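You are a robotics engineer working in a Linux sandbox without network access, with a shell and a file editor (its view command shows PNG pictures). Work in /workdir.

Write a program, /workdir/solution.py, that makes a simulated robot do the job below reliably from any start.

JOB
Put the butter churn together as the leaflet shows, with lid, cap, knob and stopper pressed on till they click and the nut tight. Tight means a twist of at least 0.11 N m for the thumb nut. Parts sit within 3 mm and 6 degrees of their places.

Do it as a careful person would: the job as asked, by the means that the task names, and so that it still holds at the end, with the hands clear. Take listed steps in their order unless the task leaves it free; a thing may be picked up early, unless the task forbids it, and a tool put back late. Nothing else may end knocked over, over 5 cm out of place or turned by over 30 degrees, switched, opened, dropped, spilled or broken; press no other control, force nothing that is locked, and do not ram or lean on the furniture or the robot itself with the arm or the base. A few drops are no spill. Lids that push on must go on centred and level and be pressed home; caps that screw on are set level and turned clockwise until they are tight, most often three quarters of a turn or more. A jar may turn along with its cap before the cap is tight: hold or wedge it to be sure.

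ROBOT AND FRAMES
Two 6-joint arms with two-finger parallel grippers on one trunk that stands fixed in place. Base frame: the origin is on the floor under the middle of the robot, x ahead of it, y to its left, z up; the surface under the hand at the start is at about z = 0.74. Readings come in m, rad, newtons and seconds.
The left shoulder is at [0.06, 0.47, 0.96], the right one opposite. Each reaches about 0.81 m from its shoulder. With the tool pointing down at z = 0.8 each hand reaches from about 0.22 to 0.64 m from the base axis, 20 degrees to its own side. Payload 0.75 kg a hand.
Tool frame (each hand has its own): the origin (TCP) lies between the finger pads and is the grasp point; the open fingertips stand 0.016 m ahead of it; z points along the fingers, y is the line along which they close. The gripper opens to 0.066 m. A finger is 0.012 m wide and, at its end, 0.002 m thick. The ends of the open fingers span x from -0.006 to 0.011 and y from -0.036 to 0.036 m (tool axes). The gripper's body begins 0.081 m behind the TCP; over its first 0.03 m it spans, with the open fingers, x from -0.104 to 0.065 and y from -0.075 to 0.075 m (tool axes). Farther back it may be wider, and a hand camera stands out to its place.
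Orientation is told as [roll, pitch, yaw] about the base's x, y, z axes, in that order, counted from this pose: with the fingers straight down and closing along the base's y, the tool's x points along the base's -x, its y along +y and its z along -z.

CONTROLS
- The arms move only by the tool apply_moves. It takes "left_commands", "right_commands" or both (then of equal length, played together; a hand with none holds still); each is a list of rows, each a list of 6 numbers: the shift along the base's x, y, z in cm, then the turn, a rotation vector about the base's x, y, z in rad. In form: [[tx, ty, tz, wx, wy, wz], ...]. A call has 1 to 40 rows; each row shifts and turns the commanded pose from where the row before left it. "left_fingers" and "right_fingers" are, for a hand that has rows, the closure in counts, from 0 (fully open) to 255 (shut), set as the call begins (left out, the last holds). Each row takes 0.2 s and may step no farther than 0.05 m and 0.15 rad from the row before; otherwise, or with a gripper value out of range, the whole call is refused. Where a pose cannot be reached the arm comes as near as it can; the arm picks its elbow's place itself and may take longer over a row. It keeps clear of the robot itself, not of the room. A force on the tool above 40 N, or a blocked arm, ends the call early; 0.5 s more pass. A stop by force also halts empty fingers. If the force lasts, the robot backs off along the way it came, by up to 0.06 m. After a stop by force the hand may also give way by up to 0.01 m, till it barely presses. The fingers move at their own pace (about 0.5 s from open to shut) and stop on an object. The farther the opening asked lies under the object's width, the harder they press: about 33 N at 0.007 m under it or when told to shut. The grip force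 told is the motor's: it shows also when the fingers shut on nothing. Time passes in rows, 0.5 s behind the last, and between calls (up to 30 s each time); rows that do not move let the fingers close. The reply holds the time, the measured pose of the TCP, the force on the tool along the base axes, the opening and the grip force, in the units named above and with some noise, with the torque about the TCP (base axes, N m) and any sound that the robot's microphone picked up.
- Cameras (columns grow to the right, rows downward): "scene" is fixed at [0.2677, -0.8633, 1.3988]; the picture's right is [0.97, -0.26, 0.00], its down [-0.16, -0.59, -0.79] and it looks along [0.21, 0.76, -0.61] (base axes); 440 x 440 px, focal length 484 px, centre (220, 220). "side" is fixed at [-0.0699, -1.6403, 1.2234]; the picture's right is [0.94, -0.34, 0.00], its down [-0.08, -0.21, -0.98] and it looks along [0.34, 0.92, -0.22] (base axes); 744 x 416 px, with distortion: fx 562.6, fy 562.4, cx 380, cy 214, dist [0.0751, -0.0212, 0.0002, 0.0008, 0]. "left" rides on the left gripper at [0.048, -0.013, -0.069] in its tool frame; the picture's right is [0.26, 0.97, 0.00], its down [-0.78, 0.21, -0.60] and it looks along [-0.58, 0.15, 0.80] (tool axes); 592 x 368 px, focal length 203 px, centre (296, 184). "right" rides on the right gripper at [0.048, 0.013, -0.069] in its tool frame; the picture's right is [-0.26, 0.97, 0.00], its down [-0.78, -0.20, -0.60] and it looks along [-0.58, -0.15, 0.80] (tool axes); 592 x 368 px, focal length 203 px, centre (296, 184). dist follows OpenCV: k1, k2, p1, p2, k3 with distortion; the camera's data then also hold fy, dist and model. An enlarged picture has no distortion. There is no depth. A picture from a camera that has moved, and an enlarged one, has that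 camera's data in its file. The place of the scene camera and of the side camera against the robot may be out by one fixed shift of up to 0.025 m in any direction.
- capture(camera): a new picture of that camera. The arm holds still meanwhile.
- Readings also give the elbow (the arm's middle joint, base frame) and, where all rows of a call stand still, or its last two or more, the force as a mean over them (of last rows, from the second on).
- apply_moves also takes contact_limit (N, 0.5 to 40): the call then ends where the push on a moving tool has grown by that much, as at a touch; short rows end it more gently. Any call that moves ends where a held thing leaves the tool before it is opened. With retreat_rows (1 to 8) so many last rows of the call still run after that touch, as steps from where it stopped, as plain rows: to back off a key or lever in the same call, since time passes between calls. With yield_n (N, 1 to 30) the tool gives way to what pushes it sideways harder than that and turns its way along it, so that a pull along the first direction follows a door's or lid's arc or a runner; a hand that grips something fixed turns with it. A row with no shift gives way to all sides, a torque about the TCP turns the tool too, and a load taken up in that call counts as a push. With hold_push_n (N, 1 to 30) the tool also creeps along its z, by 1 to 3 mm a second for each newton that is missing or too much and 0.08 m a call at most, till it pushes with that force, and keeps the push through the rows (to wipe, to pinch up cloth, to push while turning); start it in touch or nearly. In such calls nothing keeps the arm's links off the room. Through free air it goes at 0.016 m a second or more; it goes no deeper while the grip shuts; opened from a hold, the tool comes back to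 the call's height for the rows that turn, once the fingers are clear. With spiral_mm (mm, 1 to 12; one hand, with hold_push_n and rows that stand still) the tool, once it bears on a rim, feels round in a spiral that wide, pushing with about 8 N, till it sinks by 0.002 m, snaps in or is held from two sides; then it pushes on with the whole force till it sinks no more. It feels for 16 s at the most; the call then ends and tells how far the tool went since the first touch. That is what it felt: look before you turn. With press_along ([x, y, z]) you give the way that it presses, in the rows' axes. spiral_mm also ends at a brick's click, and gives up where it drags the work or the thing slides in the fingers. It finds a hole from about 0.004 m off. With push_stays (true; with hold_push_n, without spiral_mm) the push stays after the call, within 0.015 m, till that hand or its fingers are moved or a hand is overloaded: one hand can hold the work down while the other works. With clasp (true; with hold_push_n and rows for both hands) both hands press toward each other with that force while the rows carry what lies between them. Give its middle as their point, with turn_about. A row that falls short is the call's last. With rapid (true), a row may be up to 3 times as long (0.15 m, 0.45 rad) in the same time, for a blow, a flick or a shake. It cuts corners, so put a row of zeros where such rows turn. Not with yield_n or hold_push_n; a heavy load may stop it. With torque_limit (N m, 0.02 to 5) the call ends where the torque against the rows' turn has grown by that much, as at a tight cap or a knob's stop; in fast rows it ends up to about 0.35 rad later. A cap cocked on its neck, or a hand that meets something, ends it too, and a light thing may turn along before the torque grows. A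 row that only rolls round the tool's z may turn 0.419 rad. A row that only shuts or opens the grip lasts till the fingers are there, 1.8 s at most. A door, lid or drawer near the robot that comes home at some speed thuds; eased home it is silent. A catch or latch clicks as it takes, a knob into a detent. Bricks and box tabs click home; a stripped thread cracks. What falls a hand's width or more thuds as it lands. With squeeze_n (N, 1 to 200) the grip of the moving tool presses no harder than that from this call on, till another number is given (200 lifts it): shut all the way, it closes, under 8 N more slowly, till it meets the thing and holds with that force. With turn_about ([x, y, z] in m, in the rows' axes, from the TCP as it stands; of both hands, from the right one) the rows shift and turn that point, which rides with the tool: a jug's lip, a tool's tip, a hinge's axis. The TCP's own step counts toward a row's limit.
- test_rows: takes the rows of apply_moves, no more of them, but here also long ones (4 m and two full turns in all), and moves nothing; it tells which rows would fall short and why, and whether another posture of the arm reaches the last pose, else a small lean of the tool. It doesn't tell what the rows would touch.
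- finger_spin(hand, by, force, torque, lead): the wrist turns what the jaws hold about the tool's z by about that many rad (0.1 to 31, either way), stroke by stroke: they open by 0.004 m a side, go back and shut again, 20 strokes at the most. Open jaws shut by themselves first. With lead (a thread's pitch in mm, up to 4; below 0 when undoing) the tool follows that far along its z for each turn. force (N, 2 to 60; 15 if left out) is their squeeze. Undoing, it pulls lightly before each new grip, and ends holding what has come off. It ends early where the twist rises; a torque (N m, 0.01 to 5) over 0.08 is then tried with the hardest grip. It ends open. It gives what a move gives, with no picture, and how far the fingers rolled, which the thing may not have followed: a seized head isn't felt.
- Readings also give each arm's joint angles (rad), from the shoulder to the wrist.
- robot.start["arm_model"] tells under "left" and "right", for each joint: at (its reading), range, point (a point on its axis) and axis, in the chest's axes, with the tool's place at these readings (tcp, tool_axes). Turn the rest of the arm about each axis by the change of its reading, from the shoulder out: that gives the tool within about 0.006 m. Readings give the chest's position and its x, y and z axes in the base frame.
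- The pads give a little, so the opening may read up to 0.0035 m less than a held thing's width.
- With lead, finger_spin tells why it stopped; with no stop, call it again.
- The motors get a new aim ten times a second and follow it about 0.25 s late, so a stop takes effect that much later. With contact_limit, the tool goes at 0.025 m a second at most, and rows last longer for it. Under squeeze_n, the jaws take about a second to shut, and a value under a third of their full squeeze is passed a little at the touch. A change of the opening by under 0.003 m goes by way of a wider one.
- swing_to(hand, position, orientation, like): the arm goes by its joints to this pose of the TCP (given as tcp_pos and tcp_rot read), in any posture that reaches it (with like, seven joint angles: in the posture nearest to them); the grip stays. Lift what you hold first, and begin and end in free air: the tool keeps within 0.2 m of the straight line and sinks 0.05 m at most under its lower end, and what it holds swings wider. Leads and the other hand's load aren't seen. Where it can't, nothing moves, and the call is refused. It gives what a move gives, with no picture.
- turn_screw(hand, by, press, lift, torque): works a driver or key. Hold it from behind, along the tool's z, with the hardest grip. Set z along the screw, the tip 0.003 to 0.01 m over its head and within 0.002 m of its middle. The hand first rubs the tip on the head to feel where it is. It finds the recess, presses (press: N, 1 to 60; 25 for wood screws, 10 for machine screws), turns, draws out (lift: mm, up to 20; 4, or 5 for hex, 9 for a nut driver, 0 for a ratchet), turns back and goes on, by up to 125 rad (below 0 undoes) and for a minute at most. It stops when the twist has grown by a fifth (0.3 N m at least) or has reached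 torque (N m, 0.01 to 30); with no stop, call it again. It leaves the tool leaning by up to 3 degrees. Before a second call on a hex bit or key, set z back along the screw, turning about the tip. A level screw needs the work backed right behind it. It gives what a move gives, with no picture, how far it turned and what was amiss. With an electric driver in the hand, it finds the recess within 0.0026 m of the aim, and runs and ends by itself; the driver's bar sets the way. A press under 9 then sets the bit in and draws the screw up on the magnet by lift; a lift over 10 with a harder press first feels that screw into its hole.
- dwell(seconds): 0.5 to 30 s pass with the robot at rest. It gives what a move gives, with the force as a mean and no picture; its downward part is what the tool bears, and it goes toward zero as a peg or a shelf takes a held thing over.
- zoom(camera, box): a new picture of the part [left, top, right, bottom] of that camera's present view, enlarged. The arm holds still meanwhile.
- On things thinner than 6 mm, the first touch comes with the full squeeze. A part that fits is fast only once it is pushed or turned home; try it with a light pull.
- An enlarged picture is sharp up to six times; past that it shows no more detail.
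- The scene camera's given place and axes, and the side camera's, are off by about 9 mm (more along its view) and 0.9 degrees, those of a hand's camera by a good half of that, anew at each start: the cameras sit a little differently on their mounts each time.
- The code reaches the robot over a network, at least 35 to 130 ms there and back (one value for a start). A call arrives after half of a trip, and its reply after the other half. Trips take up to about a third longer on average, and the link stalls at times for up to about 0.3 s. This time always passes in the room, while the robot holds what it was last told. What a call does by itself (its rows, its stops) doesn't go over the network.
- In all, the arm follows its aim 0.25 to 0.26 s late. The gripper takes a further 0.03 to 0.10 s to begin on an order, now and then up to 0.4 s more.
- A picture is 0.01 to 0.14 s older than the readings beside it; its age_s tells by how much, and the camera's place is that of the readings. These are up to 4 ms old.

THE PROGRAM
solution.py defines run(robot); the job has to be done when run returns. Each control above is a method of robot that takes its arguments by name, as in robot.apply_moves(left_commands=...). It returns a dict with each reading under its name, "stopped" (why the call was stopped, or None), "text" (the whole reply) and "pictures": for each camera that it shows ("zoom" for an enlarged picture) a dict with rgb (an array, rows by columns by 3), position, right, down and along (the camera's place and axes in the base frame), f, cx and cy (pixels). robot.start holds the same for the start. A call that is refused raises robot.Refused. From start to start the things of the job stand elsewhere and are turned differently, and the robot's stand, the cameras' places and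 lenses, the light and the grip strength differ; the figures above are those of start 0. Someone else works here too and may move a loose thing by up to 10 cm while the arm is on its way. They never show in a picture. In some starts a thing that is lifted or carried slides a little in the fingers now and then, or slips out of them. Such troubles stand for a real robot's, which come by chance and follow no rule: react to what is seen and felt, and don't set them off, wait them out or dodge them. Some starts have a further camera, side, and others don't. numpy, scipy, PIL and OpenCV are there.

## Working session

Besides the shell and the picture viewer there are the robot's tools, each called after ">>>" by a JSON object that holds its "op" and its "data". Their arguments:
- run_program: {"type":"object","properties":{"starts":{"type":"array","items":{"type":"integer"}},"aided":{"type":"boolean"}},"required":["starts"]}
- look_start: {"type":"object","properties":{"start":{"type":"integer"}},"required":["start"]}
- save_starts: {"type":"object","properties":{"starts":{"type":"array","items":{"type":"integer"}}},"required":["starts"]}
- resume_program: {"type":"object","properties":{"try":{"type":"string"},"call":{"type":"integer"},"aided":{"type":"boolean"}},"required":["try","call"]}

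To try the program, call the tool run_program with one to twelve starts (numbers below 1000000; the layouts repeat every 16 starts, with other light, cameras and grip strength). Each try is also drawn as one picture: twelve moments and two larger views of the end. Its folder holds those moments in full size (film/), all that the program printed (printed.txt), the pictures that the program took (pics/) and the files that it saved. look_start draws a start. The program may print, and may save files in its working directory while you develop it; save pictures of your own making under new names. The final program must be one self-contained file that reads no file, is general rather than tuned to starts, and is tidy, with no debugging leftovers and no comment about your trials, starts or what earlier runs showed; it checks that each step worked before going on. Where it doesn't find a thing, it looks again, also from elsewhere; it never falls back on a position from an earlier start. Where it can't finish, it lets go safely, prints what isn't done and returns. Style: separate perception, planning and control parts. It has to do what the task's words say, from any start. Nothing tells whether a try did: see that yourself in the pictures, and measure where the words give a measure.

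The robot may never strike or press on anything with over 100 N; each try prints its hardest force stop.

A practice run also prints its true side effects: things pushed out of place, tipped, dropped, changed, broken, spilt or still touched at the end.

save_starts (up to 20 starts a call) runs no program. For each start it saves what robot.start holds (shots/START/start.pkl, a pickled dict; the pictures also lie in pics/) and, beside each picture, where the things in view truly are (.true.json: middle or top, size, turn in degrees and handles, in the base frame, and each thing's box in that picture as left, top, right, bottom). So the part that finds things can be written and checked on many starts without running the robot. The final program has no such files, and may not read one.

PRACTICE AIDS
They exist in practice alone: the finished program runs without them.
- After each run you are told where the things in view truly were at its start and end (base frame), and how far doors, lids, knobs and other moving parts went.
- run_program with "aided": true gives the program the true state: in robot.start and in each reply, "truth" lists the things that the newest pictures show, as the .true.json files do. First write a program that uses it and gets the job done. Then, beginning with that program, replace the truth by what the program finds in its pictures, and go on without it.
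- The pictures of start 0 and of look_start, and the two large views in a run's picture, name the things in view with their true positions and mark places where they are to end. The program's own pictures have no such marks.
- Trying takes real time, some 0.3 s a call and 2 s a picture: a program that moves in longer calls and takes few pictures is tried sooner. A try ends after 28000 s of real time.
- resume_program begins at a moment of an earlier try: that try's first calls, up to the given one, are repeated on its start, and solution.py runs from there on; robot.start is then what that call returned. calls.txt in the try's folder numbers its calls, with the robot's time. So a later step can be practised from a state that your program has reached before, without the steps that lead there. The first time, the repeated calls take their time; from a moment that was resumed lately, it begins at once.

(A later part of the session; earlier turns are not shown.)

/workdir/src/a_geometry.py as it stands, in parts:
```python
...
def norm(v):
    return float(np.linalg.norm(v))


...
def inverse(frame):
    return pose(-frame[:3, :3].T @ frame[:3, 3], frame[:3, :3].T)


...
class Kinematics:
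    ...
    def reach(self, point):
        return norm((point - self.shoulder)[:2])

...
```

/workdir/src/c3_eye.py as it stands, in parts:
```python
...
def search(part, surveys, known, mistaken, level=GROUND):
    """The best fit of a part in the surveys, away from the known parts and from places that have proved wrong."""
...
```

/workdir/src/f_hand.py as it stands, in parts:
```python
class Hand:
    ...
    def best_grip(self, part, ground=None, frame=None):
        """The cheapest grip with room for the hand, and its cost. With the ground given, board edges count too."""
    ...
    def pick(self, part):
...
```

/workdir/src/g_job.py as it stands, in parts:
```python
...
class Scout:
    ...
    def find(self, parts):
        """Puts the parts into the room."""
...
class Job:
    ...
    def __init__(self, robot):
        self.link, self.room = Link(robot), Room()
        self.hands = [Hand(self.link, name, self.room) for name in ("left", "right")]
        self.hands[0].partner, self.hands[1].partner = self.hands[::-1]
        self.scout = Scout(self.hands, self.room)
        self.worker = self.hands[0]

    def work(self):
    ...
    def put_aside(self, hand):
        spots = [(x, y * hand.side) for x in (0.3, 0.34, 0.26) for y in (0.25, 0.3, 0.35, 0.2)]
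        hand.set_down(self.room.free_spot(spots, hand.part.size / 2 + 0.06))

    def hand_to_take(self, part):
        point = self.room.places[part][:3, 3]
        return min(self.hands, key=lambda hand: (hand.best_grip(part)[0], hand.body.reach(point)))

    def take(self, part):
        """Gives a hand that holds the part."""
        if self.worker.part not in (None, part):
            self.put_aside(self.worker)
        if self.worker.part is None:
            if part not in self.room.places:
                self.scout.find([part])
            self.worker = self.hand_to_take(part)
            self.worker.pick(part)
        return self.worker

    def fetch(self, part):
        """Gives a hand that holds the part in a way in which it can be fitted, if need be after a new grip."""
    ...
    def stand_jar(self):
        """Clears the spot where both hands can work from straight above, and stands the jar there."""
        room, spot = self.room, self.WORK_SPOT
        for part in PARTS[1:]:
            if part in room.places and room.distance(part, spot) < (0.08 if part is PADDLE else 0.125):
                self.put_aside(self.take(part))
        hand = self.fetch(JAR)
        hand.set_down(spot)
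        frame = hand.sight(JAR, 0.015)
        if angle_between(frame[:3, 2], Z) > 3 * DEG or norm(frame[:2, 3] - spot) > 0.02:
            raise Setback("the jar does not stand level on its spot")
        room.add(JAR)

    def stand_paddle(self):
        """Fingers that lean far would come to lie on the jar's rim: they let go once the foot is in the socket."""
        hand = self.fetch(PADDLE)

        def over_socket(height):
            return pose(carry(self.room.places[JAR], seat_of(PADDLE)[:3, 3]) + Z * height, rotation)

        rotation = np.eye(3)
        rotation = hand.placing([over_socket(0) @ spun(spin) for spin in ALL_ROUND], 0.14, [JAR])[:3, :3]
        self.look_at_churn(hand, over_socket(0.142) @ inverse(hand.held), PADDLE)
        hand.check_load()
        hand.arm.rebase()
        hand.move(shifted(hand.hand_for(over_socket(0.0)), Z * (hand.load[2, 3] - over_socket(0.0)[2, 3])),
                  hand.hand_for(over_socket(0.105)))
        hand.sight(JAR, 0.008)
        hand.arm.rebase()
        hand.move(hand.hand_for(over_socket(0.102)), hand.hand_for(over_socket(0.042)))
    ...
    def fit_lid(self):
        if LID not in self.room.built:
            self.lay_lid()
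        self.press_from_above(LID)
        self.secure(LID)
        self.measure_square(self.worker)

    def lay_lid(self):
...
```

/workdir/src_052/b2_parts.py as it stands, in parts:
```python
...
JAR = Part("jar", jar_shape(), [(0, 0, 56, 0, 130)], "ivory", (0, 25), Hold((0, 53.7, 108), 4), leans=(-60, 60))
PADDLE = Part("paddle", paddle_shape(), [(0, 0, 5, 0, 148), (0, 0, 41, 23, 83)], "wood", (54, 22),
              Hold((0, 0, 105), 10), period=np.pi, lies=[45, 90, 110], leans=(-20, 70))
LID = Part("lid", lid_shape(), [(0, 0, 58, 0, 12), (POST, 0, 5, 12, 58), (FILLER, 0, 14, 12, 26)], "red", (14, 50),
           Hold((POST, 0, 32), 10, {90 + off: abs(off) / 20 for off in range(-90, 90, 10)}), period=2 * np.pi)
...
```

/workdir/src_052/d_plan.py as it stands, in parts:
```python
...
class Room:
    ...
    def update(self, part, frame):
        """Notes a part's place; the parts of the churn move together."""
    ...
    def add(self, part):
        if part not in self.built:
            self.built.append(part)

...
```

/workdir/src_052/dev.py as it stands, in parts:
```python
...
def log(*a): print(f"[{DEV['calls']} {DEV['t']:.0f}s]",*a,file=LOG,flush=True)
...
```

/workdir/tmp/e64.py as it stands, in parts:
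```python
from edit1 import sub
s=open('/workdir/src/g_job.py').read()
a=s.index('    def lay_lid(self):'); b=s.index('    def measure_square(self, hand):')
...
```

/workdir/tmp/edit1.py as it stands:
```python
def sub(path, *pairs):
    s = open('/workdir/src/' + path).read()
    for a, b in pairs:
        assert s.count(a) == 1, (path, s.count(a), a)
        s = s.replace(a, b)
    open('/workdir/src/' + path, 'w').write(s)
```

>>> {"op": "run_program", "data": {"starts": [53,23,76,77,78,79,80,81], "aided": true}}

```text
start 53: the program ran to its end; ended at 313 s after 195 calls; force stops 0; side effects: none; picture: runs/053_start53/film.png
truly, at the start (base frame, m): churn jar middle [0.4, -0.065, 0.805], turned 91.0 degrees; churn paddle middle [0.506, 0.089, 0.814], turned 30.0 degrees; small gear middle [0.643, -0.385, 0.753], turned 85.0 degrees; crank wheel middle [0.435, -0.434, 0.771], turned -58.0 degrees; churn lid middle [0.516, 0.374, 0.777], turned -101.0 degrees; shaft cap middle [0.441, -0.338, 0.754], turned 63.0 degrees; thumb nut middle [0.643, -0.492, 0.754], turned -78.0 degrees; crank knob middle [0.6, -0.002, 0.756], turned 149.0 degrees; filler stopper middle [0.696, -0.327, 0.759], turned -175.0 degrees; parts board middle [0.567, 0.295, 0.753], turned -90.0 degrees
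truly, at the end (base frame, m): churn jar middle [0.271, -0.002, 0.805], turned 107.0 degrees; churn paddle middle [0.271, -0.002, 0.822], turned 5.0 degrees; small gear middle [0.643, -0.385, 0.753], turned 85.0 degrees; crank wheel middle [0.435, -0.434, 0.771], turned -58.0 degrees; churn lid middle [0.272, -0.002, 0.892], turned -177.0 degrees; shaft cap middle [0.441, -0.338, 0.754], turned 63.0 degrees; thumb nut middle [0.643, -0.492, 0.754], turned -78.0 degrees; crank knob middle [0.6, -0.002, 0.756], turned 149.0 degrees; filler stopper middle [0.696, -0.327, 0.759], turned -175.0 degrees; parts board middle [0.559, -0.371, 0.744], turned -86.0 degrees; parts board middle [0.567, 0.295, 0.753], turned -90.0 degrees
stopped: until lid
not done: gear, cap, wheel, nut, knob, stopper

start 23: the program ran to its end; ended at 317 s after 195 calls; force stops 0; side effects: none; picture: runs/053_start23/film.png
truly, at the start (base frame, m): churn jar middle [0.607, 0.099, 0.805], turned 126.0 degrees; churn paddle middle [0.53, 0.265, 0.822], turned -121.0 degrees; small gear middle [0.545, -0.136, 0.753], turned 2.0 degrees; crank wheel middle [0.646, -0.333, 0.771], turned 23.0 degrees; churn lid middle [0.653, 0.424, 0.777], turned -90.0 degrees; shaft cap middle [0.385, -0.019, 0.746], turned 31.0 degrees; thumb nut middle [0.532, -0.304, 0.754], turned 154.0 degrees; crank knob middle [0.435, -0.094, 0.764], turned -74.0 degrees; filler stopper middle [0.572, -0.385, 0.752], turned -3.0 degrees; parts board middle [0.536, -0.225, 0.744], turned -78.0 degrees
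truly, at the end (base frame, m): churn jar middle [0.283, 0.01, 0.805], turned 85.0 degrees; churn paddle middle [0.283, 0.01, 0.822], turned -165.0 degrees; small gear middle [0.545, -0.136, 0.753], turned 2.0 degrees; crank wheel middle [0.646, -0.333, 0.771], turned 23.0 degrees; churn lid middle [0.283, 0.01, 0.891], turned -179.0 degrees; shaft cap middle [0.359, 0.026, 0.746], turned 34.0 degrees; thumb nut middle [0.532, -0.304, 0.754], turned 154.0 degrees; crank knob middle [0.435, -0.094, 0.764], turned -74.0 degrees; filler stopper middle [0.572, -0.385, 0.752], turned -3.0 degrees; checked cloth middle [0.387, -0.745, 0.754]; parts board middle [0.572, 0.373, 0.753], turned -90.0 degrees
trying again, as the cap is not where it was
stopped: until lid
not done: gear, cap, wheel, nut, knob, stopper

start 76: the program ran to its end; ended at 470 s after 267 calls; force stops 0; side effects: none; picture: runs/053_start76/film.png
truly, at the start (base frame, m): churn jar middle [0.504, 0.036, 0.805], turned -143.0 degrees; churn paddle middle [0.586, 0.393, 0.822], turned 170.0 degrees; small gear middle [0.463, -0.389, 0.753], turned -38.0 degrees; crank wheel middle [0.567, -0.54, 0.765], turned -55.0 degrees; churn lid middle [0.442, 0.372, 0.777], turned 112.0 degrees; shaft cap middle [0.635, -0.129, 0.746], turned 125.0 degrees; thumb nut middle [0.682, -0.42, 0.754], turned -143.0 degrees; crank knob middle [0.447, -0.099, 0.756], turned 84.0 degrees; filler stopper middle [0.601, -0.329, 0.759], turned -166.0 degrees; parts board middle [0.553, -0.361, 0.744], turned -86.0 degrees
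truly, at the end (base frame, m): churn jar middle [0.28, 0.008, 0.805], turned 176.0 degrees; churn paddle middle [0.281, 0.008, 0.822], turned 103.0 degrees; small gear middle [0.463, -0.389, 0.753], turned -38.0 degrees; crank wheel middle [0.567, -0.54, 0.765], turned -55.0 degrees; churn lid middle [0.28, 0.008, 0.892], turned 176.0 degrees; shaft cap middle [0.635, -0.129, 0.746], turned 125.0 degrees; thumb nut middle [0.682, -0.42, 0.754], turned -143.0 degrees; crank knob middle [0.447, -0.099, 0.756], turned 84.0 degrees; filler stopper middle [0.601, -0.329, 0.759], turned -166.0 degrees; parts board middle [0.553, -0.361, 0.744], turned -86.0 degrees; parts board middle [0.543, 0.299, 0.753], turned -96.0 degrees
trying again, as the jar is not where it was
stopped: until lid
not done: gear, cap, wheel, nut, knob, stopper

start 77: the program ran to its end; ended at 371 s after 226 calls; force stops 0; side effects: none; picture: runs/053_start77/film.png
truly, at the start (base frame, m): churn jar middle [0.517, 0.014, 0.805], turned -95.0 degrees; churn paddle middle [0.618, 0.369, 0.822], turned 123.0 degrees; small gear middle [0.439, -0.256, 0.753], turned 36.0 degrees; crank wheel middle [0.452, -0.473, 0.771], turned -33.0 degrees; churn lid middle [0.475, 0.239, 0.777], turned 83.0 degrees; shaft cap middle [0.529, -0.081, 0.746], turned -43.0 degrees; thumb nut middle [0.58, -0.419, 0.754], turned -176.0 degrees; crank knob middle [0.423, -0.119, 0.756], turned 2.0 degrees; filler stopper middle [0.687, -0.209, 0.759], turned 23.0 degrees; parts board middle [0.555, 0.296, 0.753], turned -86.0 degrees
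truly, at the end (base frame, m): churn jar middle [0.27, -0.007, 0.805], turned -128.0 degrees; churn paddle middle [0.27, -0.007, 0.822], turned 74.0 degrees; small gear middle [0.439, -0.256, 0.753], turned 36.0 degrees; crank wheel middle [0.452, -0.473, 0.771], turned -33.0 degrees; churn lid middle [0.27, -0.007, 0.892], turned 180.0 degrees; shaft cap middle [0.529, -0.081, 0.746], turned -43.0 degrees; thumb nut middle [0.58, -0.419, 0.754], turned -176.0 degrees; crank knob middle [0.423, -0.119, 0.756], turned 2.0 degrees; filler stopper middle [0.687, -0.209, 0.759], turned 23.0 degrees; parts board middle [0.572, -0.337, 0.744], turned -90.0 degrees; parts board middle [0.555, 0.296, 0.753], turned -86.0 degrees
stopped: until lid
not done: gear, cap, wheel, nut, knob, stopper

start 78: the program ran to its end; ended at 245 s after 135 calls; force stops 0; side effects: none; picture: runs/053_start78/film.png
truly, at the start (base frame, m): churn jar middle [0.587, 0.033, 0.805], turned -116.0 degrees; churn paddle middle [0.436, 0.137, 0.814], turned 115.0 degrees; small gear middle [0.466, -0.046, 0.745], turned -100.0 degrees; crank wheel middle [0.509, -0.397, 0.769], turned 3.0 degrees; churn lid middle [0.414, 0.425, 0.777], turned -89.0 degrees; shaft cap middle [0.639, -0.147, 0.754], turned 75.0 degrees; thumb nut middle [0.513, -0.152, 0.754], turned 10.0 degrees; crank knob middle [0.595, -0.105, 0.764], turned 34.0 degrees; filler stopper middle [0.621, -0.314, 0.759], turned -110.0 degrees; checked cloth middle [0.387, -0.745, 0.754]; muslin middle [0.575, -0.716, 0.755]; parts board middle [0.545, 0.395, 0.753], turned -87.0 degrees
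truly, at the end (base frame, m): churn jar middle [0.284, -0.078, 0.805], turned -154.0 degrees; churn paddle middle [0.297, 0.246, 0.814], turned 55.0 degrees; small gear middle [0.466, -0.046, 0.745], turned -100.0 degrees; crank wheel middle [0.509, -0.397, 0.769], turned 3.0 degrees; churn lid middle [0.414, 0.425, 0.777], turned -89.0 degrees; shaft cap middle [0.639, -0.147, 0.754], turned 75.0 degrees; thumb nut middle [0.513, -0.152, 0.754], turned 10.0 degrees; crank knob middle [0.595, -0.105, 0.764], turned 34.0 degrees; filler stopper middle [0.621, -0.314, 0.759], turned -110.0 degrees; parts board middle [0.545, 0.395, 0.753], turned -87.0 degrees; checked cloth middle [0.387, -0.745, 0.754]
trying again, as the jar is not where it was
trying again, as the left hand has no room there
trying again, as the left hand has no room there
trying again, as the left hand has no room there
trying again, as the left hand has no room there
trying again, as the left hand has no room there
stopped: the left hand has no room there
not done: paddle, lid, gear, cap, wheel, nut, knob, stopper

start 79: the program ran to its end; ended at 583 s after 331 calls; force stops 0; side effects: none; picture: runs/053_start79/film.png
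truly, at the start (base frame, m): churn jar middle [0.622, 0.053, 0.805], turned -4.0 degrees; churn paddle middle [0.486, 0.102, 0.814], turned -89.0 degrees; small gear middle [0.415, -0.082, 0.751], turned -159.0 degrees; crank wheel middle [0.589, -0.339, 0.771], turned 152.0 degrees; churn lid middle [0.541, 0.466, 0.777], turned -119.0 degrees; shaft cap middle [0.471, -0.217, 0.754], turned -38.0 degrees; thumb nut middle [0.499, -0.374, 0.754], turned 17.0 degrees; crank knob middle [0.599, -0.165, 0.764], turned 171.0 degrees; filler stopper middle [0.416, -0.379, 0.759], turned 54.0 degrees; parts board middle [0.554, -0.24, 0.744], turned -94.0 degrees
truly, at the end (base frame, m): churn jar middle [0.274, -0.002, 0.805], turned -41.0 degrees; churn paddle middle [0.274, -0.002, 0.822], turned -120.0 degrees; small gear middle [0.415, -0.082, 0.751], turned -159.0 degrees; crank wheel middle [0.589, -0.339, 0.771], turned 152.0 degrees; churn lid middle [0.274, -0.002, 0.891], turned 179.0 degrees; shaft cap middle [0.471, -0.217, 0.754], turned -38.0 degrees; thumb nut middle [0.499, -0.374, 0.754], turned 17.0 degrees; crank knob middle [0.599, -0.165, 0.764], turned 171.0 degrees; filler stopper middle [0.416, -0.379, 0.759], turned 54.0 degrees; parts board middle [0.531, 0.42, 0.753], turned -71.0 degrees; checked cloth middle [0.387, -0.745, 0.754]
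stopped: until lid
not done: gear, cap, wheel, nut, knob, stopper

start 80: the program ran to its end; ended at 485 s after 294 calls; force stops 0; side effects: none; picture: runs/053_start80/film.png
truly, at the start (base frame, m): churn jar middle [0.438, -0.024, 0.805], turned 177.0 degrees; churn paddle middle [0.423, 0.212, 0.822], turned 142.0 degrees; small gear middle [0.576, -0.279, 0.753], turned -115.0 degrees; crank wheel middle [0.628, -0.395, 0.771], turned 19.0 degrees; churn lid middle [0.442, 0.406, 0.777], turned -101.0 degrees; shaft cap middle [0.461, -0.371, 0.754], turned 146.0 degrees; thumb nut middle [0.622, -0.189, 0.754], turned 154.0 degrees; crank knob middle [0.658, -0.096, 0.756], turned -125.0 degrees; filler stopper middle [0.559, -0.525, 0.751], turned -61.0 degrees; parts board middle [0.535, 0.319, 0.753], turned -84.0 degrees
truly, at the end (base frame, m): churn jar middle [0.273, 0.0, 0.805], turned -169.0 degrees; churn paddle middle [0.273, 0.0, 0.822], turned 106.0 degrees; small gear middle [0.576, -0.279, 0.753], turned -115.0 degrees; crank wheel middle [0.628, -0.395, 0.771], turned 19.0 degrees; churn lid middle [0.273, 0.0, 0.891], turned -175.0 degrees; shaft cap middle [0.461, -0.371, 0.754], turned 146.0 degrees; thumb nut middle [0.622, -0.189, 0.754], turned 154.0 degrees; crank knob middle [0.658, -0.096, 0.756], turned -125.0 degrees; filler stopper middle [0.559, -0.525, 0.751], turned -61.0 degrees; parts board middle [0.535, 0.319, 0.753], turned -84.0 degrees; parts board middle [0.572, -0.337, 0.744], turned -90.0 degrees
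trying again, as the lid does not go into the jar
stopped: until lid
not done: gear, cap, wheel, nut, knob, stopper

start 81: the program ran to its end; ended at 298 s after 184 calls; force stops 0; side effects: none; picture: runs/053_start81/film.png
truly, at the start (base frame, m): churn jar middle [0.62, -0.094, 0.805], turned -51.0 degrees; churn paddle middle [0.465, -0.034, 0.814], turned 102.0 degrees; small gear middle [0.471, -0.328, 0.753], turned 141.0 degrees; crank wheel middle [0.661, -0.487, 0.771], turned -104.0 degrees; churn lid middle [0.44, 0.326, 0.777], turned 58.0 degrees; shaft cap middle [0.607, -0.575, 0.754], turned 28.0 degrees; thumb nut middle [0.42, -0.29, 0.751], turned -47.0 degrees; crank knob middle [0.657, -0.208, 0.756], turned 104.0 degrees; filler stopper middle [0.642, -0.347, 0.759], turned 122.0 degrees; parts board middle [0.537, 0.21, 0.753], turned -92.0 degrees
truly, at the end (base frame, m): churn jar middle [0.274, -0.002, 0.805], turned -35.0 degrees; churn paddle middle [0.274, -0.002, 0.822], turned 122.0 degrees; small gear middle [0.471, -0.328, 0.753], turned 141.0 degrees; crank wheel middle [0.661, -0.487, 0.771], turned -104.0 degrees; churn lid middle [0.274, -0.002, 0.891], turned -180.0 degrees; shaft cap middle [0.607, -0.575, 0.754], turned 28.0 degrees; thumb nut middle [0.42, -0.29, 0.751], turned -47.0 degrees; crank knob middle [0.657, -0.208, 0.756], turned 104.0 degrees; filler stopper middle [0.642, -0.347, 0.759], turned 122.0 degrees; parts board middle [0.555, -0.455, 0.744], turned -93.0 degrees
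stopped: until lid
not done: gear, cap, wheel, nut, knob, stopper
```

```bash
cd /workdir; cp final_052.py solution.py; grep -v "lean \|miss " runs/053_start78/log.txt | sed -n '/===== jar/,$p' | grep -v "truth \(gear\|wheel\|cap\|nut\|knob\|stopper\|leaflet\|lid\|cloth\|muslin\)" | cut -c1-200 | head -80
```

```text
[56 82s] ===== jar
[60 93s] sight jar 0.68 0.60 n741 [587.1  35.  733. ] tilt 0.7 yaw -0.5 v4
[61 93s] way in 0.3285180899212612 [0.   0.16 0.  ] []
[63 98s] sight jar 0.56 0.50 n207 [589.   34.9 736.6] tilt 0.3 yaw -0.4 v5
[65 101s] sight jar 0.59 0.69 n255 [589.   34.2 736.8] tilt 0.2 yaw 0.1 v6
[67 104s]   gripped 0.0053 32.7 [ 67.3 -54.3 107.3] tilt 145.1 yaw 146.1 [-0.64  0.88  0.96  0.11  0.71 -0.18]
[72 113s]   load 0.55 0.68 [ 70.7 -52.4 105. ] tilt 145.8 yaw 146.4 0.0052 v9
[75 131s]   load 0.61 0.67 [ 70.8 -51.8 105.1] tilt 145.9 yaw 146.6 0.0052 v10
[77 135s]   lower 4.0 [-1.52 -0.44 18.79] [-0.4 -2.2  1.1]
[78 137s]   lower 4.0 [-1.41 -0.35 14.88] [-0.3 -1.9  1.1]
[79 139s]   lower 4.0 [-0.69 -0.45 12.18] [-1.3  0.7  5.9]
[80 140s]   lower 4.0 [-0.19 -0.98 12.18] [-1.4  0.4  9.6]
[82 143s]   opened [-1.8  3.4 -3.4] [320.9  27.1 862.3] 0.0142
[84 145s] sight jar 0.44 0.50 n195 [275.   -5.5 732.4] tilt 1.2 yaw -30.6 v11
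[84 145s] CHECKPOINT jar call 84 cpu 18
[84 145s] ===== paddle
[88 150s] sight paddle 0.70 1.00 n327 [436.1 140.3 735.9] tilt 0.7 yaw 115.3 v13
[91 153s] sight paddle 0.69 1.00 n322 [437.8 139.5 736.7] tilt 0.1 yaw 115.2 v14
[93 157s] sight paddle 0.65 0.97 n305 [437.9 139.5 737.7] tilt 0.2 yaw 115.2 v15
[95 160s] sight paddle 0.65 0.97 n304 [438.  139.7 737.8] tilt 0.0 yaw 115.2 v16
[97 163s]   gripped 0.0085 32.8 [  4.8   1.5 121.9] tilt 179.4 yaw 23.9 [-0.72  0.65  1.28 -0.01  1.23  0.01]
[99 165s]   load 0.59 0.97 [  4.1   0.8 121.1] tilt 179.7 yaw 24.0 0.0085 v17
[101 172s] sight jar 0.09 0.75 n494 [268.4 -11.6 732.4] tilt 0.8 yaw -30.6 v18
[103 172s] sight jar 0.15 0.75 n384 [272.3 -92.6 747.1] tilt 10.1 yaw -30.4 v19
[103 172s] SETBACK the jar is not where it was 
[103 172s]    truth jar [0.284, -0.078, 0.805] -154.0 tilt 0 [0.74, 0.87]
[103 172s]    truth paddle [0.273, -0.007, 0.961] 90.0 tilt 0 [0.887, 1.035]
[108 188s] churn jar 0.78 m0.78 [279.5 -85.6 741.3] tilt 1.4 yaw -0.2 err[-3 -7  1] T0
[110 191s] sight jar 0.76 0.74 n727 [282.3 -84.7 737.1] tilt 1.4 yaw -30.6 v20
[110 191s] SETBACK the left hand has no room there 
[110 191s]    truth jar [0.284, -0.078, 0.805] -154.0 tilt 0 [0.74, 0.87]
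[110 191s]    truth paddle [0.293, 0.47, 0.995] 156.0 tilt 1 [0.92, 1.07]
[112 194s] SETBACK the left hand has no room there 
[112 194s]    truth jar [0.284, -0.078, 0.805] -154.0 tilt 0 [0.74, 0.87]
[112 194s]    truth paddle [0.293, 0.47, 0.995] 156.0 tilt 1 [0.92, 1.07]
[114 196s] SETBACK the left hand has no room there 
[114 196s]    truth jar [0.284, -0.078, 0.805] -154.0 tilt 0 [0.74, 0.87]
[114 196s]    truth paddle [0.292, 0.47, 0.996] 156.0 tilt 1 [0.921, 1.071]
[116 199s] SETBACK the left hand has no room there 
[116 199s]    truth jar [0.284, -0.078, 0.805] -154.0 tilt 0 [0.74, 0.87]
[116 199s]    truth paddle [0.292, 0.47, 0.996] 156.0 tilt 1 [0.921, 1.071]
[118 202s] SETBACK the left hand has no room there 
[118 202s]    truth jar [0.284, -0.078, 0.805] -154.0 tilt 0 [0.74, 0.87]
[118 202s]    truth paddle [0.291, 0.47, 0.996] 156.0 tilt 1 [0.921, 1.071]
[120 205s] SETBACK the left hand has no room there 
[120 205s]    truth jar [0.284, -0.078, 0.805] -154.0 tilt 0 [0.74, 0.87]
[120 205s]    truth paddle [0.292, 0.47, 0.996] 156.0 tilt 1 [0.921, 1.072]
[125 224s]   load 0.58 0.99 [  4.2  -0.5 121.3] tilt 179.5 yaw 24.3 0.0085 v21
[127 228s]   lower 4.0 [-1.94 -1.19 22.17] [ 0.2 -1.6  5.9]
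[128 229s]   lower 4.0 [-1.69 -1.05 19.08] [ 1.  -1.4  5. ]
[129 231s]   lower 4.0 [-1.69 -0.95 15.68] [ 0.1 -2.4  5.8]
[130 233s]   lower 4.0 [-1.   -1.23 14.07] [ 0.8 -1.4 11.3]
[131 235s]   lower 4.0 [-0.04 -1.85 13.77] [ 0.1 -1.4 15.8]
[133 238s]   opened [ 0.1  0.4 -2.3] [298.2 245.4 859.3] 0.0194
[135 245s] END ['jar'] cpu 30
```

```bash
cd /workdir; for s in 53 23 76 77 79 80 81; do echo "== $s"; sed -n '/===== lid/,$p' runs/053_start$s/log.txt | grep "INJECT\|REL lid\|SETBACK\|aside\|HEARD [^N]\|SECURE" | cut -c1-150; done
```

```text
== 53
[129 203s] aside [0.09 0.   0.  ] 0.6718486411255061
[135 213s] INJECT [1.77 3.47 0.  ]
[143 226s]   REL lid 0.012 [  0.67   0.32 -12.64] [271.7  -7.1 881.8] tilt 0.1 yaw -179.9
[149 235s]   REL lid 0.009000000000000001 [ 0.31 -0.38 -1.08] [271.9  -7.5 866.8] tilt 5.1 yaw -178.8
[157 247s]   REL lid 0.009000000000000001 [ 2.99 -0.69  0.78] [274.6  -7.8 868.6] tilt 3.1 yaw -179.0
[166 261s]   REL lid 0.009000000000000001 [2.14 2.06 0.13] [273.8  -5.  868. ] tilt 6.3 yaw -179.3
[175 274s]   REL lid 0.009000000000000001 [-3.11 -2.82 -4.8 ] [268.5  -9.9 863. ] tilt 0.5 yaw -179.1
[177 277s]   > apply_moves None HEARD snap
== 23
[139 223s] aside [0.11 0.   0.  ] 0.4226405811168035
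[145 234s] INJECT [-2.79 -2.62  0.  ]
[152 245s]   REL lid 0.012 [  0.12   1.42 -14.17] [278.8  -4.5 877. ] tilt 0.3 yaw -180.0
[159 257s]   REL lid 0.009000000000000001 [ 2.39 -4.34 -0.46] [281.9  -9.4 865.2] tilt 5.7 yaw 178.9
[167 268s]   REL lid 0.009000000000000001 [ 3.23 -4.67 -0.57] [282.7  -9.7 865.1] tilt 5.7 yaw 178.8
[175 279s]   REL lid 0.009000000000000001 [ 2.27  1.67 -5.32] [281.7  -3.4 860.3] tilt 0.4 yaw -179.9
[186 299s]   > apply_moves None HEARD snap
== 76
[216 374s] aside [0.11 0.   0.  ] 0.9800590697002295
[222 387s] INJECT [-2.37  2.58  0.  ]
[228 397s]   REL lid 0.012 [ -0.33   1.18 -14.01] [275.5   8.2 882.4] tilt 0.4 yaw 179.9
[236 411s]   REL lid 0.009000000000000001 [ 3.08  2.17 -1.22] [279.4   8.8 869.2] tilt 6.0 yaw 179.9
[245 424s]   REL lid 0.009000000000000001 [ 2.41 -4.16 -5.47] [278.8   2.5 865. ] tilt 1.4 yaw 175.9
[247 428s]   > apply_moves None HEARD snap
== 77
[151 243s] aside [0.09 0.   0.  ] 1.362323588060215
[157 254s] INJECT [0.63 2.99 0.  ]
[165 268s]   REL lid 0.012 [ -1.1   -1.13 -11.75] [274.1   3.7 885.5] tilt 0.2 yaw -179.8
[171 278s]   REL lid 0.009000000000000001 [ 0.7  -0.62 -1.5 ] [276.4   3.9 869.5] tilt 5.0 yaw 176.2
[180 291s]   REL lid 0.009000000000000001 [ 2.54  0.42 -1.77] [278.2   4.9 869.3] tilt 5.4 yaw 179.5
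[189 304s]   REL lid 0.009000000000000001 [ 2.38  1.36 -2.36] [278.1   5.9 868.7] tilt 5.2 yaw 178.1
[196 313s]   REL lid 0.009000000000000001 [-1.69  0.22 -3.26] [274.    4.7 867.8] tilt 5.6 yaw 180.0
[204 325s]   REL lid 0.009000000000000001 [-0.71 -4.17 -8.17] [275.    0.4 862.9] tilt 0.7 yaw 179.0
[206 328s]   > apply_moves None HEARD snap
== 79
[266 479s] aside [0.09 0.   0.  ] 0.5987299288621334
[272 489s] INJECT [1.73 2.52 0.  ]
[279 501s]   REL lid 0.012 [  2.02   1.7  -14.56] [280.5   2.2 882. ] tilt 0.0 yaw -179.8
[285 510s]   REL lid 0.009000000000000001 [ 2.45  0.08 -1.13] [281.8   1.2 870.1] tilt 5.6 yaw 179.8
[294 523s]   REL lid 0.009000000000000001 [ 4.4  -0.25 -0.38] [283.7   0.8 870.8] tilt 5.1 yaw -179.3
[301 532s]   REL lid 0.009000000000000001 [ 1.19  2.73 -1.21] [280.5   3.8 870. ] tilt 5.6 yaw 179.2
[311 547s]   REL lid 0.009000000000000001 [-2.14 -3.27 -5.89] [277.2  -2.2 865.3] tilt 0.9 yaw 179.4
[322 565s]   > apply_moves None HEARD snap
== 80
[141 229s] aside [0.09 0.   0.  ] 0.800357921849281
[147 240s] INJECT [-0.7   4.89  0.  ]
[156 254s]   REL lid 0.012 [ -0.32  -1.11 -12.5 ] [268.9  -9.8 875.7] tilt 0.2 yaw -179.9
[161 262s]   REL lid 0.009000000000000001 [0.64 0.67 1.92] [271.2  -6.8 866.7] tilt 5.7 yaw 179.9
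[170 275s]   REL lid 0.009000000000000001 [ 1.92 -2.2   1.6 ] [272.4  -9.7 866.4] tilt 4.9 yaw 178.3
[180 286s]   REL lid 0.009000000000000001 [ 1.08 -0.89  1.45] [271.6  -8.4 866.3] tilt 4.9 yaw 179.1
[195 307s]   REL lid 0.009000000000000001 [-1.25  5.88  6.45] [269.3  -1.6 871.3] tilt 3.3 yaw -175.4
[211 331s]   REL lid 0.009000000000000001 [ 0.41 -1.88 -0.75] [270.9  -9.4 864.1] tilt 1.0 yaw -177.7
[215 336s] SETBACK the lid does not go into the jar 
[247 396s] aside [0.11 0.   0.  ] 0.9932261725199676
[261 423s]   REL lid 0.012 [  0.01  -0.26 -12.17] [268.1  -8.5 881.7] tilt 0.2 yaw 180.0
[269 436s]   REL lid 0.009000000000000001 [ 0.23 -0.77 -5.7 ] [269.7 -10.3 861.6] tilt 1.2 yaw -179.0
[285 467s]   > apply_moves None HEARD snap
== 81
[137 213s] aside [0.11 0.   0.  ] 0.6969150120533669
[143 224s] INJECT [-3.34 -0.92  0.  ]
[149 234s]   REL lid 0.012 [  0.07   0.91 -14.94] [270.1  -3.8 878.4] tilt 0.2 yaw 180.0
[154 241s]   REL lid 0.009000000000000001 [ 2.73 -7.98 -0.21] [273.7 -13.5 867.7] tilt 6.5 yaw 175.3
[162 252s]   REL lid 0.009000000000000001 [ 3.09 -0.07 -4.76] [274.1  -5.6 863.1] tilt 0.4 yaw -179.8
[175 279s]   > apply_moves None HEARD snap
```

View /workdir/runs/053_start78/film.png

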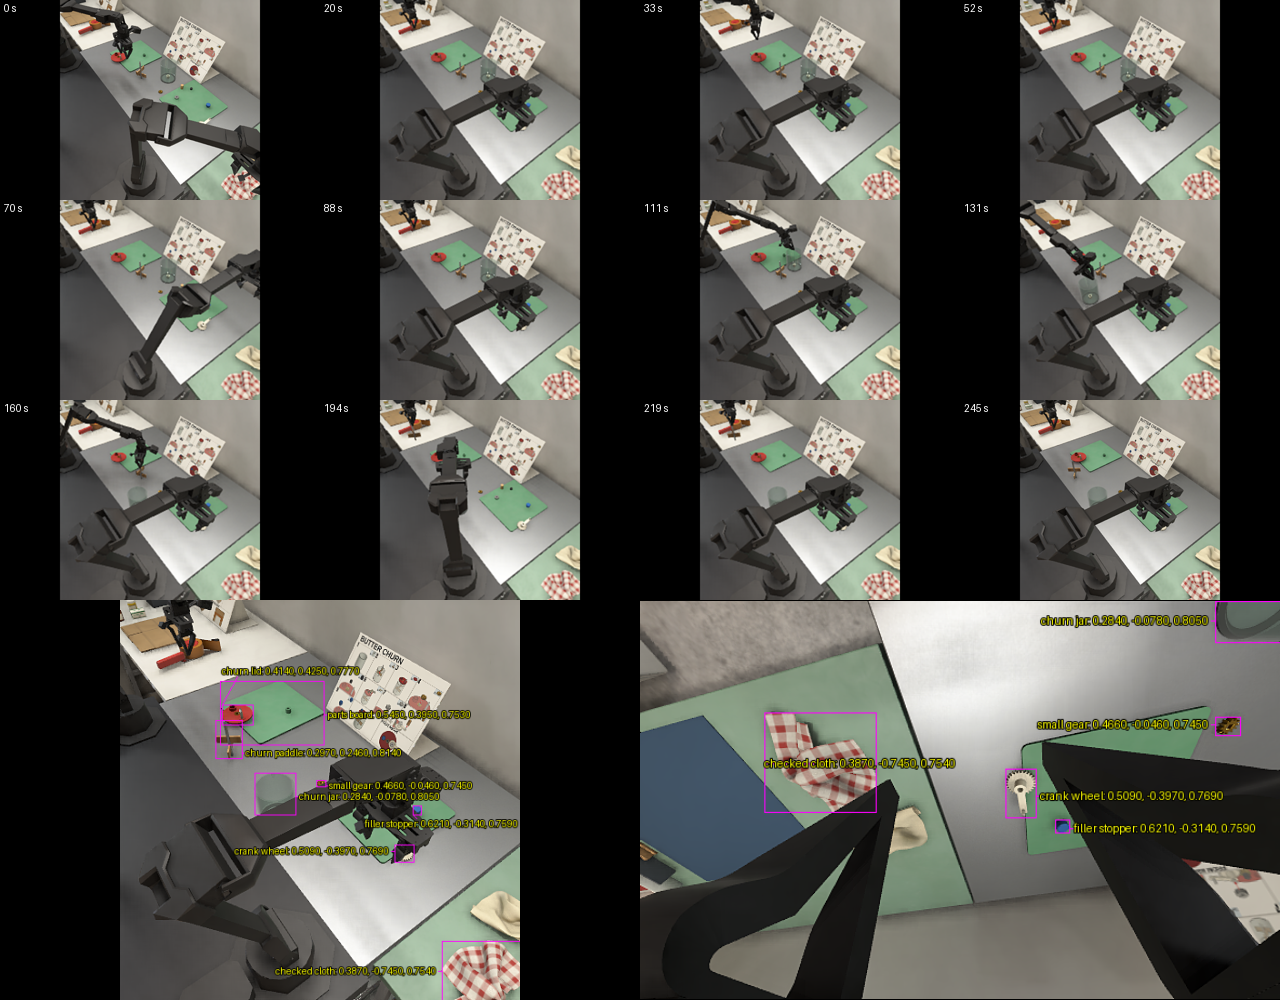

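```bash
cd /workdir; python3 - <<'E'
import glob,re
for f in sorted(glob.glob('runs/0[3-5][0-9]_start*/log.txt')):
    if int(f[5:8])<36: continue
    stage='survey'; out=[]
    L=open(f).read().split('\n')
    for i,l in enumerate(L):
        m=re.search(r'===== (\w+)',l)
        if m: stage=m.group(1)
        m=re.search(r'\[(\d+) (\d+)s\] SETBACK the (\w+) is not where it was',l)
        if m:
            tr=[x for x in L[i+1:i+13] if f'truth {m.group(3)} ' in x]
            out.append((stage,m.group(3),m.group(2)+'s',tr[0].split('truth')[1][:38] if tr else ''))
    if out: print(f[5:-8],out[:3])
E
```

```text
036_start2 [('paddle', 'jar', '154s', ' jar [0.283, 0.003, 0.805] 130.0 tilt '), ('paddle', 'jar', '159s', ' jar [0.283, 0.003, 0.805] 130.0 tilt '), ('paddle', 'jar', '164s', ' jar [0.283, 0.003, 0.805] 130.0 tilt ')]
037_start1 [('jar', 'jar', '89s', ' jar [0.62, -0.094, 0.805] -51.0 tilt '), ('jar', 'jar', '109s', ' jar [0.565, -0.058, 0.805] -52.0 tilt')]
037_start10 [('paddle', 'jar', '157s', ' jar [0.29, -0.006, 0.805] 160.0 tilt '), ('paddle', 'jar', '192s', ' jar [0.29, -0.006, 0.805] 160.0 tilt '), ('paddle', 'jar', '222s', ' jar [0.29, -0.006, 0.805] 160.0 tilt ')]
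037_start2 [('paddle', 'paddle', '136s', ' paddle [0.625, -0.029, 0.814] 91.0 ti'), ('paddle', 'paddle', '154s', ' paddle [0.625, -0.029, 0.814] 91.0 ti'), ('paddle', 'paddle', '174s', ' paddle [0.625, -0.029, 0.814] 91.0 ti')]
037_start3 [('gear', 'gear', '459s', ' gear [0.641, -0.309, 0.753] 34.0 tilt')]
037_start4 [('paddle', 'paddle', '152s', ' paddle [0.547, 0.072, 0.767] -94.0 ti')]
037_start7 [('jar', 'jar', '95s', ' jar [0.538, 0.043, 0.805] 126.0 tilt '), ('nut', 'nut', '760s', ' nut [0.249, 0.036, 0.917] 88.0 tilt 0'), ('nut', 'nut', '811s', ' nut [0.249, 0.036, 0.917] 88.0 tilt 0')]
037_start9 [('jar', 'jar', '100s', ' jar [0.492, 0.166, 0.805] -39.0 tilt '), ('gear', 'gear', '314s', ' gear [0.306, 0.251, 0.745] -92.0 tilt')]
040_start10 [('nut', 'nut', '726s', ' nut [0.259, -0.012, 0.908] -58.0 tilt'), ('nut', 'nut', '742s', ' nut [0.259, -0.012, 0.908] -58.0 tilt'), ('nut', 'nut', '758s', ' nut [0.259, -0.012, 0.908] -58.0 tilt')]
040_start4 [('paddle', 'jar', '167s', ' jar [0.28, -0.006, 0.805] -164.0 tilt'), ('paddle', 'jar', '192s', ' jar [0.28, -0.006, 0.805] -164.0 tilt'), ('paddle', 'jar', '216s', ' jar [0.28, -0.006, 0.805] -164.0 tilt')]
040_start8 [('wheel', 'wheel', '461s', ' wheel [0.358, -0.331, 0.763] -126.0 t')]
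040_start9 [('jar', 'jar', '143s', ' jar [0.549, 0.076, 0.805] -38.0 tilt ')]
044_start9 [('jar', 'jar', '142s', ' jar [0.446, 0.082, 0.805] -36.0 tilt ')]
045_start4 [('paddle', 'jar', '168s', ' jar [0.279, -0.009, 0.805] -164.0 til'), ('paddle', 'jar', '195s', ' jar [0.279, -0.009, 0.805] -164.0 til'), ('paddle', 'jar', '222s', ' jar [0.279, -0.009, 0.805] -164.0 til')]
045_start6 [('nut', 'nut', '1041s', ' nut [0.463, -0.081, 0.753] 43.0 tilt ')]
045_start7 [('jar', 'jar', '136s', ' jar [0.537, 0.132, 0.805] 122.0 tilt ')]
046_start0 [('cap', 'cap', '204s', ' cap [0.37, -0.292, 0.746] -14.0 tilt '), ('paddle', 'paddle', '672s', ' paddle [0.505, 0.243, 0.775] -65.0 ti')]
046_start10 [('stopper', 'stopper', '450s', ' stopper [0.299, -0.178, 0.751] 159.0 ')]
046_start11 [('wheel', 'wheel', '528s', ' wheel [0.534, -0.275, 0.771] 5.0 tilt')]
046_start12 [('survey', 'jar', '35s', ' jar [0.586, -0.006, 0.805] -142.0 til')]
046_start14 [('survey', 'jar', '32s', ' jar [0.627, 0.119, 0.805] -117.0 tilt'), ('survey', 'jar', '100s', ' jar [0.274, -0.003, 0.805] -169.0 til')]
046_start3 [('knob', 'knob', '370s', ' knob [0.471, 0.132, 0.756] 165.0 tilt'), ('wheel', 'wheel', '548s', ' wheel [0.711, -0.268, 0.771] -158.0 t')]
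046_start8 [('paddle', 'paddle', '718s', ' paddle [0.614, 0.223, 0.788] -3.0 til')]
047_start11 [('nut', 'lid', '499s', ' lid [0.231, 0.054, 0.899] -103.0 tilt')]
047_start2 [('gear', 'gear', '289s', ' gear [0.485, -0.189, 0.745] 165.0 til')]
047_start20 [('jar', 'jar', '96s', ' jar [0.491, -0.03, 0.805] -179.0 tilt')]
047_start7 [('jar', 'cap', '92s', ' cap [0.412, 0.055, 0.746] 32.0 tilt 0'), ('nut', 'lid', '538s', ' lid [0.273, 0.029, 0.91] -139.0 tilt '), ('nut', 'lid', '587s', ' lid [0.227, -0.298, 0.763] -95.0 tilt')]
047_start8 [('jar', 'jar', '144s', ' jar [0.399, 0.048, 0.805] -64.0 tilt ')]
048_start11 [('knob', 'knob', '822s', ' knob [0.471, 0.083, 0.756] 166.0 tilt'), ('knob', 'knob', '897s', ' knob [0.255, 0.051, 0.892] 146.0 tilt'), ('knob', 'knob', '968s', ' knob [0.219, 0.221, 0.749] 171.0 tilt')]
048_start16 [('cap', 'cap', '487s', ' cap [0.23, 0.015, 0.883] 137.0 tilt 1'), ('cap', 'cap', '503s', ' cap [-0.197, 0.235, 0.006] -23.0 tilt'), ('cap', 'cap', '513s', ' cap [-0.197, 0.235, 0.006] -23.0 tilt')]
048_start19 [('knob', 'knob', '1084s', ' knob [0.254, 0.041, 0.892] -20.0 tilt'), ('knob', 'knob', '1155s', ' knob [0.251, 0.043, 0.892] -15.0 tilt'), ('knob', 'knob', '1229s', ' knob [0.23, 0.054, 0.749] -141.0 tilt')]
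048_start21 [('paddle', 'paddle', '153s', ' paddle [0.514, 0.029, 0.771] -179.0 t'), ('nut', 'wheel', '631s', ' wheel [0.228, 0.005, 0.901] 84.0 tilt'), ('knob', 'knob', '1049s', ' knob [0.264, -0.024, 0.885] -18.0 til')]
048_start23 [('knob', 'knob', '940s', ' knob [0.265, -0.044, 0.892] -56.0 til'), ('knob', 'knob', '1015s', ' knob [0.265, -0.041, 0.892] -81.0 til'), ('knob', 'knob', '1085s', ' knob [0.253, -0.064, 0.749] -28.0 til')]
048_start27 [('jar', 'jar', '87s', ' jar [0.363, -0.025, 0.805] -14.0 tilt'), ('nut', 'wheel', '595s', ' wheel [0.225, 0.01, 0.901] 105.0 tilt')]
048_start28 [('knob', 'knob', '994s', ' knob [0.205, -0.077, 0.749] 17.0 tilt')]
048_start33 [('knob', 'knob', '1000s', ' knob [0.265, -0.041, 0.892] -45.0 til'), ('knob', 'knob', '1072s', ' knob [0.261, -0.04, 0.892] -86.0 tilt'), ('knob', 'knob', '1145s', ' knob [0.262, -0.039, 0.892] -111.0 ti')]
048_start42 [('knob', 'knob', '970s', ' knob [0.214, -0.058, 0.749] 27.0 tilt')]
048_start45 [('knob', 'knob', '1006s', ' knob [0.252, -0.053, 0.892] 27.0 tilt'), ('knob', 'knob', '1080s', ' knob [0.256, -0.05, 0.892] -7.0 tilt '), ('knob', 'knob', '1158s', ' knob [0.252, -0.051, 0.892] -48.0 til')]
048_start47 [('knob', 'knob', '1457s', ' knob [0.252, -0.097, 0.749] 138.0 til'), ('knob', 'knob', '1616s', ' knob [0.209, -0.17, 0.749] 155.0 tilt'), ('knob', 'wheel', '1791s', ' wheel [0.244, -0.01, 0.901] -5.0 tilt')]
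048_start7 [('jar', 'cap', '92s', ' cap [0.441, -0.052, 0.746] 31.0 tilt '), ('knob', 'knob', '892s', ' knob [0.271, -0.041, 0.892] -44.0 til'), ('knob', 'knob', '984s', ' knob [0.258, -0.027, 0.892] -26.0 til')]
049_start11 [('knob', 'knob', '792s', ' knob [0.558, 0.013, 0.756] 168.0 tilt')]
049_start23 [('paddle', 'paddle', '203s', ' paddle [0.569, 0.286, 0.775] -39.0 ti')]
049_start33 [('paddle', 'paddle', '147s', ' paddle [0.422, -0.041, 0.767] 149.0 t')]
049_start7 [('gear', 'gear', '318s', ' gear [0.469, -0.136, 0.753] -13.0 til')]
050_start49 [('gear', 'gear', '293s', ' gear [0.535, -0.392, 0.753] 137.0 til'), ('nut', 'nut', '691s', ' nut [0.213, 0.036, 0.746] 55.0 tilt 0')]
050_start50 [('lid', 'lid', '223s', ' lid [0.479, 0.215, 0.777] 45.0 tilt 0')]
050_start51 [('jar', 'jar', '106s', ' jar [0.349, 0.102, 0.805] 123.0 tilt ')]
050_start52 [('paddle', 'paddle', '128s', ' paddle [0.53, 0.066, 0.782] -96.0 til')]
050_start53 [('nut', 'nut', '566s', ' nut [0.228, 0.091, 0.746] -96.0 tilt ')]
050_start54 [('jar', 'jar', '180s', ' jar [0.657, -0.026, 0.805] -95.0 tilt'), ('nut', 'nut', '778s', ' nut [0.226, 0.042, 0.753] -138.0 tilt'), ('nut', 'nut', '812s', ' nut [0.226, 0.042, 0.753] -138.0 tilt')]
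050_start57 [('nut', 'nut', '736s', ' nut [0.216, 0.152, 0.746] 118.0 tilt '), ('nut', 'wheel', '1449s', ' wheel [0.248, 0.012, 0.901] 24.0 tilt')]
050_start61 [('nut', 'nut', '594s', ' nut [0.255, 0.04, 0.883] -117.0 tilt '), ('nut', 'nut', '1271s', ' nut [0.234, -0.006, 0.916] 167.0 tilt'), ('nut', 'nut', '1289s', ' nut [0.234, -0.006, 0.916] 167.0 tilt')]
051_start49 [('jar', 'jar', '93s', ' jar [0.559, -0.154, 0.805] -49.0 tilt')]
051_start54 [('gear', 'gear', '392s', ' gear [0.301, 0.18, 0.745] -133.0 tilt')]
051_start68 [('lid', 'jar', '208s', ' jar [0.278, -0.006, 0.805] -163.0 til')]
053_start23 [('jar', 'cap', '90s', ' cap [0.359, 0.026, 0.746] 34.0 tilt 0')]
053_start76 [('jar', 'jar', '231s', ' jar [0.572, 0.064, 0.805] -143.0 tilt')]
053_start78 [('paddle', 'jar', '172s', ' jar [0.284, -0.078, 0.805] -154.0 til')]
```

```bash
cd /workdir; python3 - <<'E'
import glob,re
import numpy as np
# true jar track after it has been stood: largest jump between logged truths
for f in sorted(glob.glob('runs/0[2-5][0-9]_start*/log.txt')):
    t=open(f).read()
    if 'CHECKPOINT jar' not in t: continue
    t=t.split('CHECKPOINT jar')[1]
    stage=''; last=None; out=[]
    for l in t.split('\n'):
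        m=re.search(r'===== (\w+)',l)
        if m: stage=m.group(1)
        m=re.search(r'\[(\d+) (\d+)s\]\s+truth (jar|lid) \[(.*?)\]',l)
        if m:
            p=np.array(eval(m.group(4)))
            if m.group(3)=='lid' and not (0.885<p[2]<0.896 and stage not in('paddle','lid')): continue
            if last is None: last=np.array([0.275,0,0])
            if np.linalg.norm((p-last)[:2])>0.025: out.append((stage,m.group(2),last[:2].tolist(),p[:2].tolist()))
            last=p
    if out: print(f[5:-8],out[:3])
E
```

```text
036_start9 [('lid', '234', [0.275, 0.0], [0.29, 0.043])]
037_start7 [('lid', '254', [0.275, 0.0], [0.296, 0.044])]
037_start9 [('lid', '247', [0.275, 0.0], [0.289, 0.043])]
047_start11 [('nut', '499', [0.269, 0.0], [0.231, 0.035]), ('nut', '508', [0.231, 0.035], [0.26, -0.001])]
049_start19 [('nut', '605', [0.274, 0.001], [0.237, -0.009]), ('nut', '628', [0.234, -0.027], [0.235, -0.137])]
053_start78 [('paddle', '172', [0.275, 0.0], [0.284, -0.078])]
```

```bash
cd /workdir/tmp; cat > e65.py <<'E'
from edit1 import sub
sub('g_job.py',
('''        return min(self.hands, key=lambda hand: (hand.best_grip(part)[0], hand.body.reach(point)))

    def take(self, part):
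        """Gives a hand that holds the part."""
        if self.worker.part not in (None, part):
            self.put_aside(self.worker)
        if self.worker.part is None:
            if part not in self.room.places:
                self.scout.find([part])
            self.worker = self.hand_to_take(part)
            self.worker.pick(part)
        return self.worker
''','''        return min(self.hands, key=lambda hand: (hand.best_grip(part)[0] + 20 * (hand.part is PADDLE),
                                                 hand.body.reach(point)))

    def take(self, part):
        """Gives a hand that holds the part. The paddle, which is hard to set down, may wait in the other one."""
        if self.worker.part not in (None, part, PADDLE):
            self.put_aside(self.worker)
        if part not in self.room.places and all(hand.part is not part for hand in self.hands):
            self.scout.find([part])
        self.worker = next((hand for hand in self.hands if hand.part is part), None) or self.hand_to_take(part)
        if self.worker.part not in (None, part):
            self.put_aside(self.worker)
        if self.worker.part is None:
            self.worker.pick(part)
        return self.worker
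'''),
('''        self.worker = self.hands[0]
''','''        self.worker, self.in_jar = self.hands[0], {}
'''),
('''        room.add(JAR)

    def stand_paddle(self):
        """Fingers that lean far would come to lie on the jar's rim: they let go once the foot is in the socket."""
        hand = self.fetch(PADDLE)
''','''        room.add(JAR)

    def bring_jar_back(self):
        """Stands the open jar on its spot again if it has been moved; a paddle that stands in it goes along."""
        room = self.room
        if room.built and norm(room.places[JAR][:2, 3] - self.WORK_SPOT) > 0.025:
            self.in_jar = {part: inverse(room.places[JAR]) @ room.places.pop(part) for part in room.built[1:]}
            room.built = []
        if not room.built:
            self.stand_jar()
            room.places.update({part: room.places[JAR] @ place for part, place in self.in_jar.items()})
            room.built += self.in_jar

    def stand_paddle(self):
        """Fingers that lean far would come to lie on the jar's rim: they let go once the foot is in the socket."""
        self.bring_jar_back()
        hand = self.fetch(PADDLE)
'''),
('''        if LID not in self.room.built:
            self.lay_lid()
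''','''        if LID not in self.room.built:
            self.bring_jar_back()
            self.lay_lid()
'''))
E
python3 e65.py; cd ..; grep -n "room.built\|\.built" src/*.py | grep -v "^src/dev" | cut -c1-170
```

```text
src/d_plan.py:34:        self.places, self.last_seen, self.built, self.done = {}, {}, [], []
src/d_plan.py:39:        if part in self.built:
src/d_plan.py:41:            for other in self.built:
src/d_plan.py:47:        if part not in self.built:
src/d_plan.py:48:            self.built.append(part)
src/d_plan.py:51:        return [part for part in self.built if part in SNAPS]
src/d_plan.py:55:        self.built = [other for other in self.built if other is not part]
src/d_plan.py:76:        return JAR in self.built and norm((point - self.places[JAR][:3, 3])[:2]) < 0.07
src/d_plan.py:79:        return max(part.highest(self.places[part]) for part in self.built)
src/f_hand.py:194:        if tilt < 7 * DEG and fit.score > 0.5 or 3 * DEG < tilt < 15 * DEG and part in self.room.built:
src/f_hand.py:263:            if other not in self.room.built:
src/f_hand.py:282:            if other not in self.room.built:
src/g_job.py:66:        if LID not in room.built or not room.over_jar(room.last_seen.get(part, np.zeros(3))):
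src/g_job.py:79:        part = LID if LID in self.room.built else JAR
src/g_job.py:101:        if survey and JAR not in self.room.built:
src/g_job.py:162:            return part in self.room.built and self.link.clicks >= len(self.room.snaps())
src/g_job.py:163:        return part in self.room.done or part is LID and part in self.room.built
src/g_job.py:236:        if WHEEL in self.room.built:
src/g_job.py:321:        if part is LID and GEAR in self.room.built:
src/g_job.py:322:            point = point + np.array([POST, 0, 1.5 * (NUT in self.room.built)]) * MM
src/g_job.py:360:        if part not in self.room.built:
src/g_job.py:364:            if part not in self.room.built:
src/g_job.py:388:        if room.built and norm(room.places[JAR][:2, 3] - self.WORK_SPOT) > 0.025:
src/g_job.py:389:            self.in_jar = {part: inverse(room.places[JAR]) @ room.places.pop(part) for part in room.built[1:]}
src/g_job.py:390:            room.built = []
src/g_job.py:391:        if not room.built:
src/g_job.py:394:            room.built += self.in_jar
src/g_job.py:427:        if LID not in self.room.built:
src/g_job.py:546:        return NUT in room.built
```

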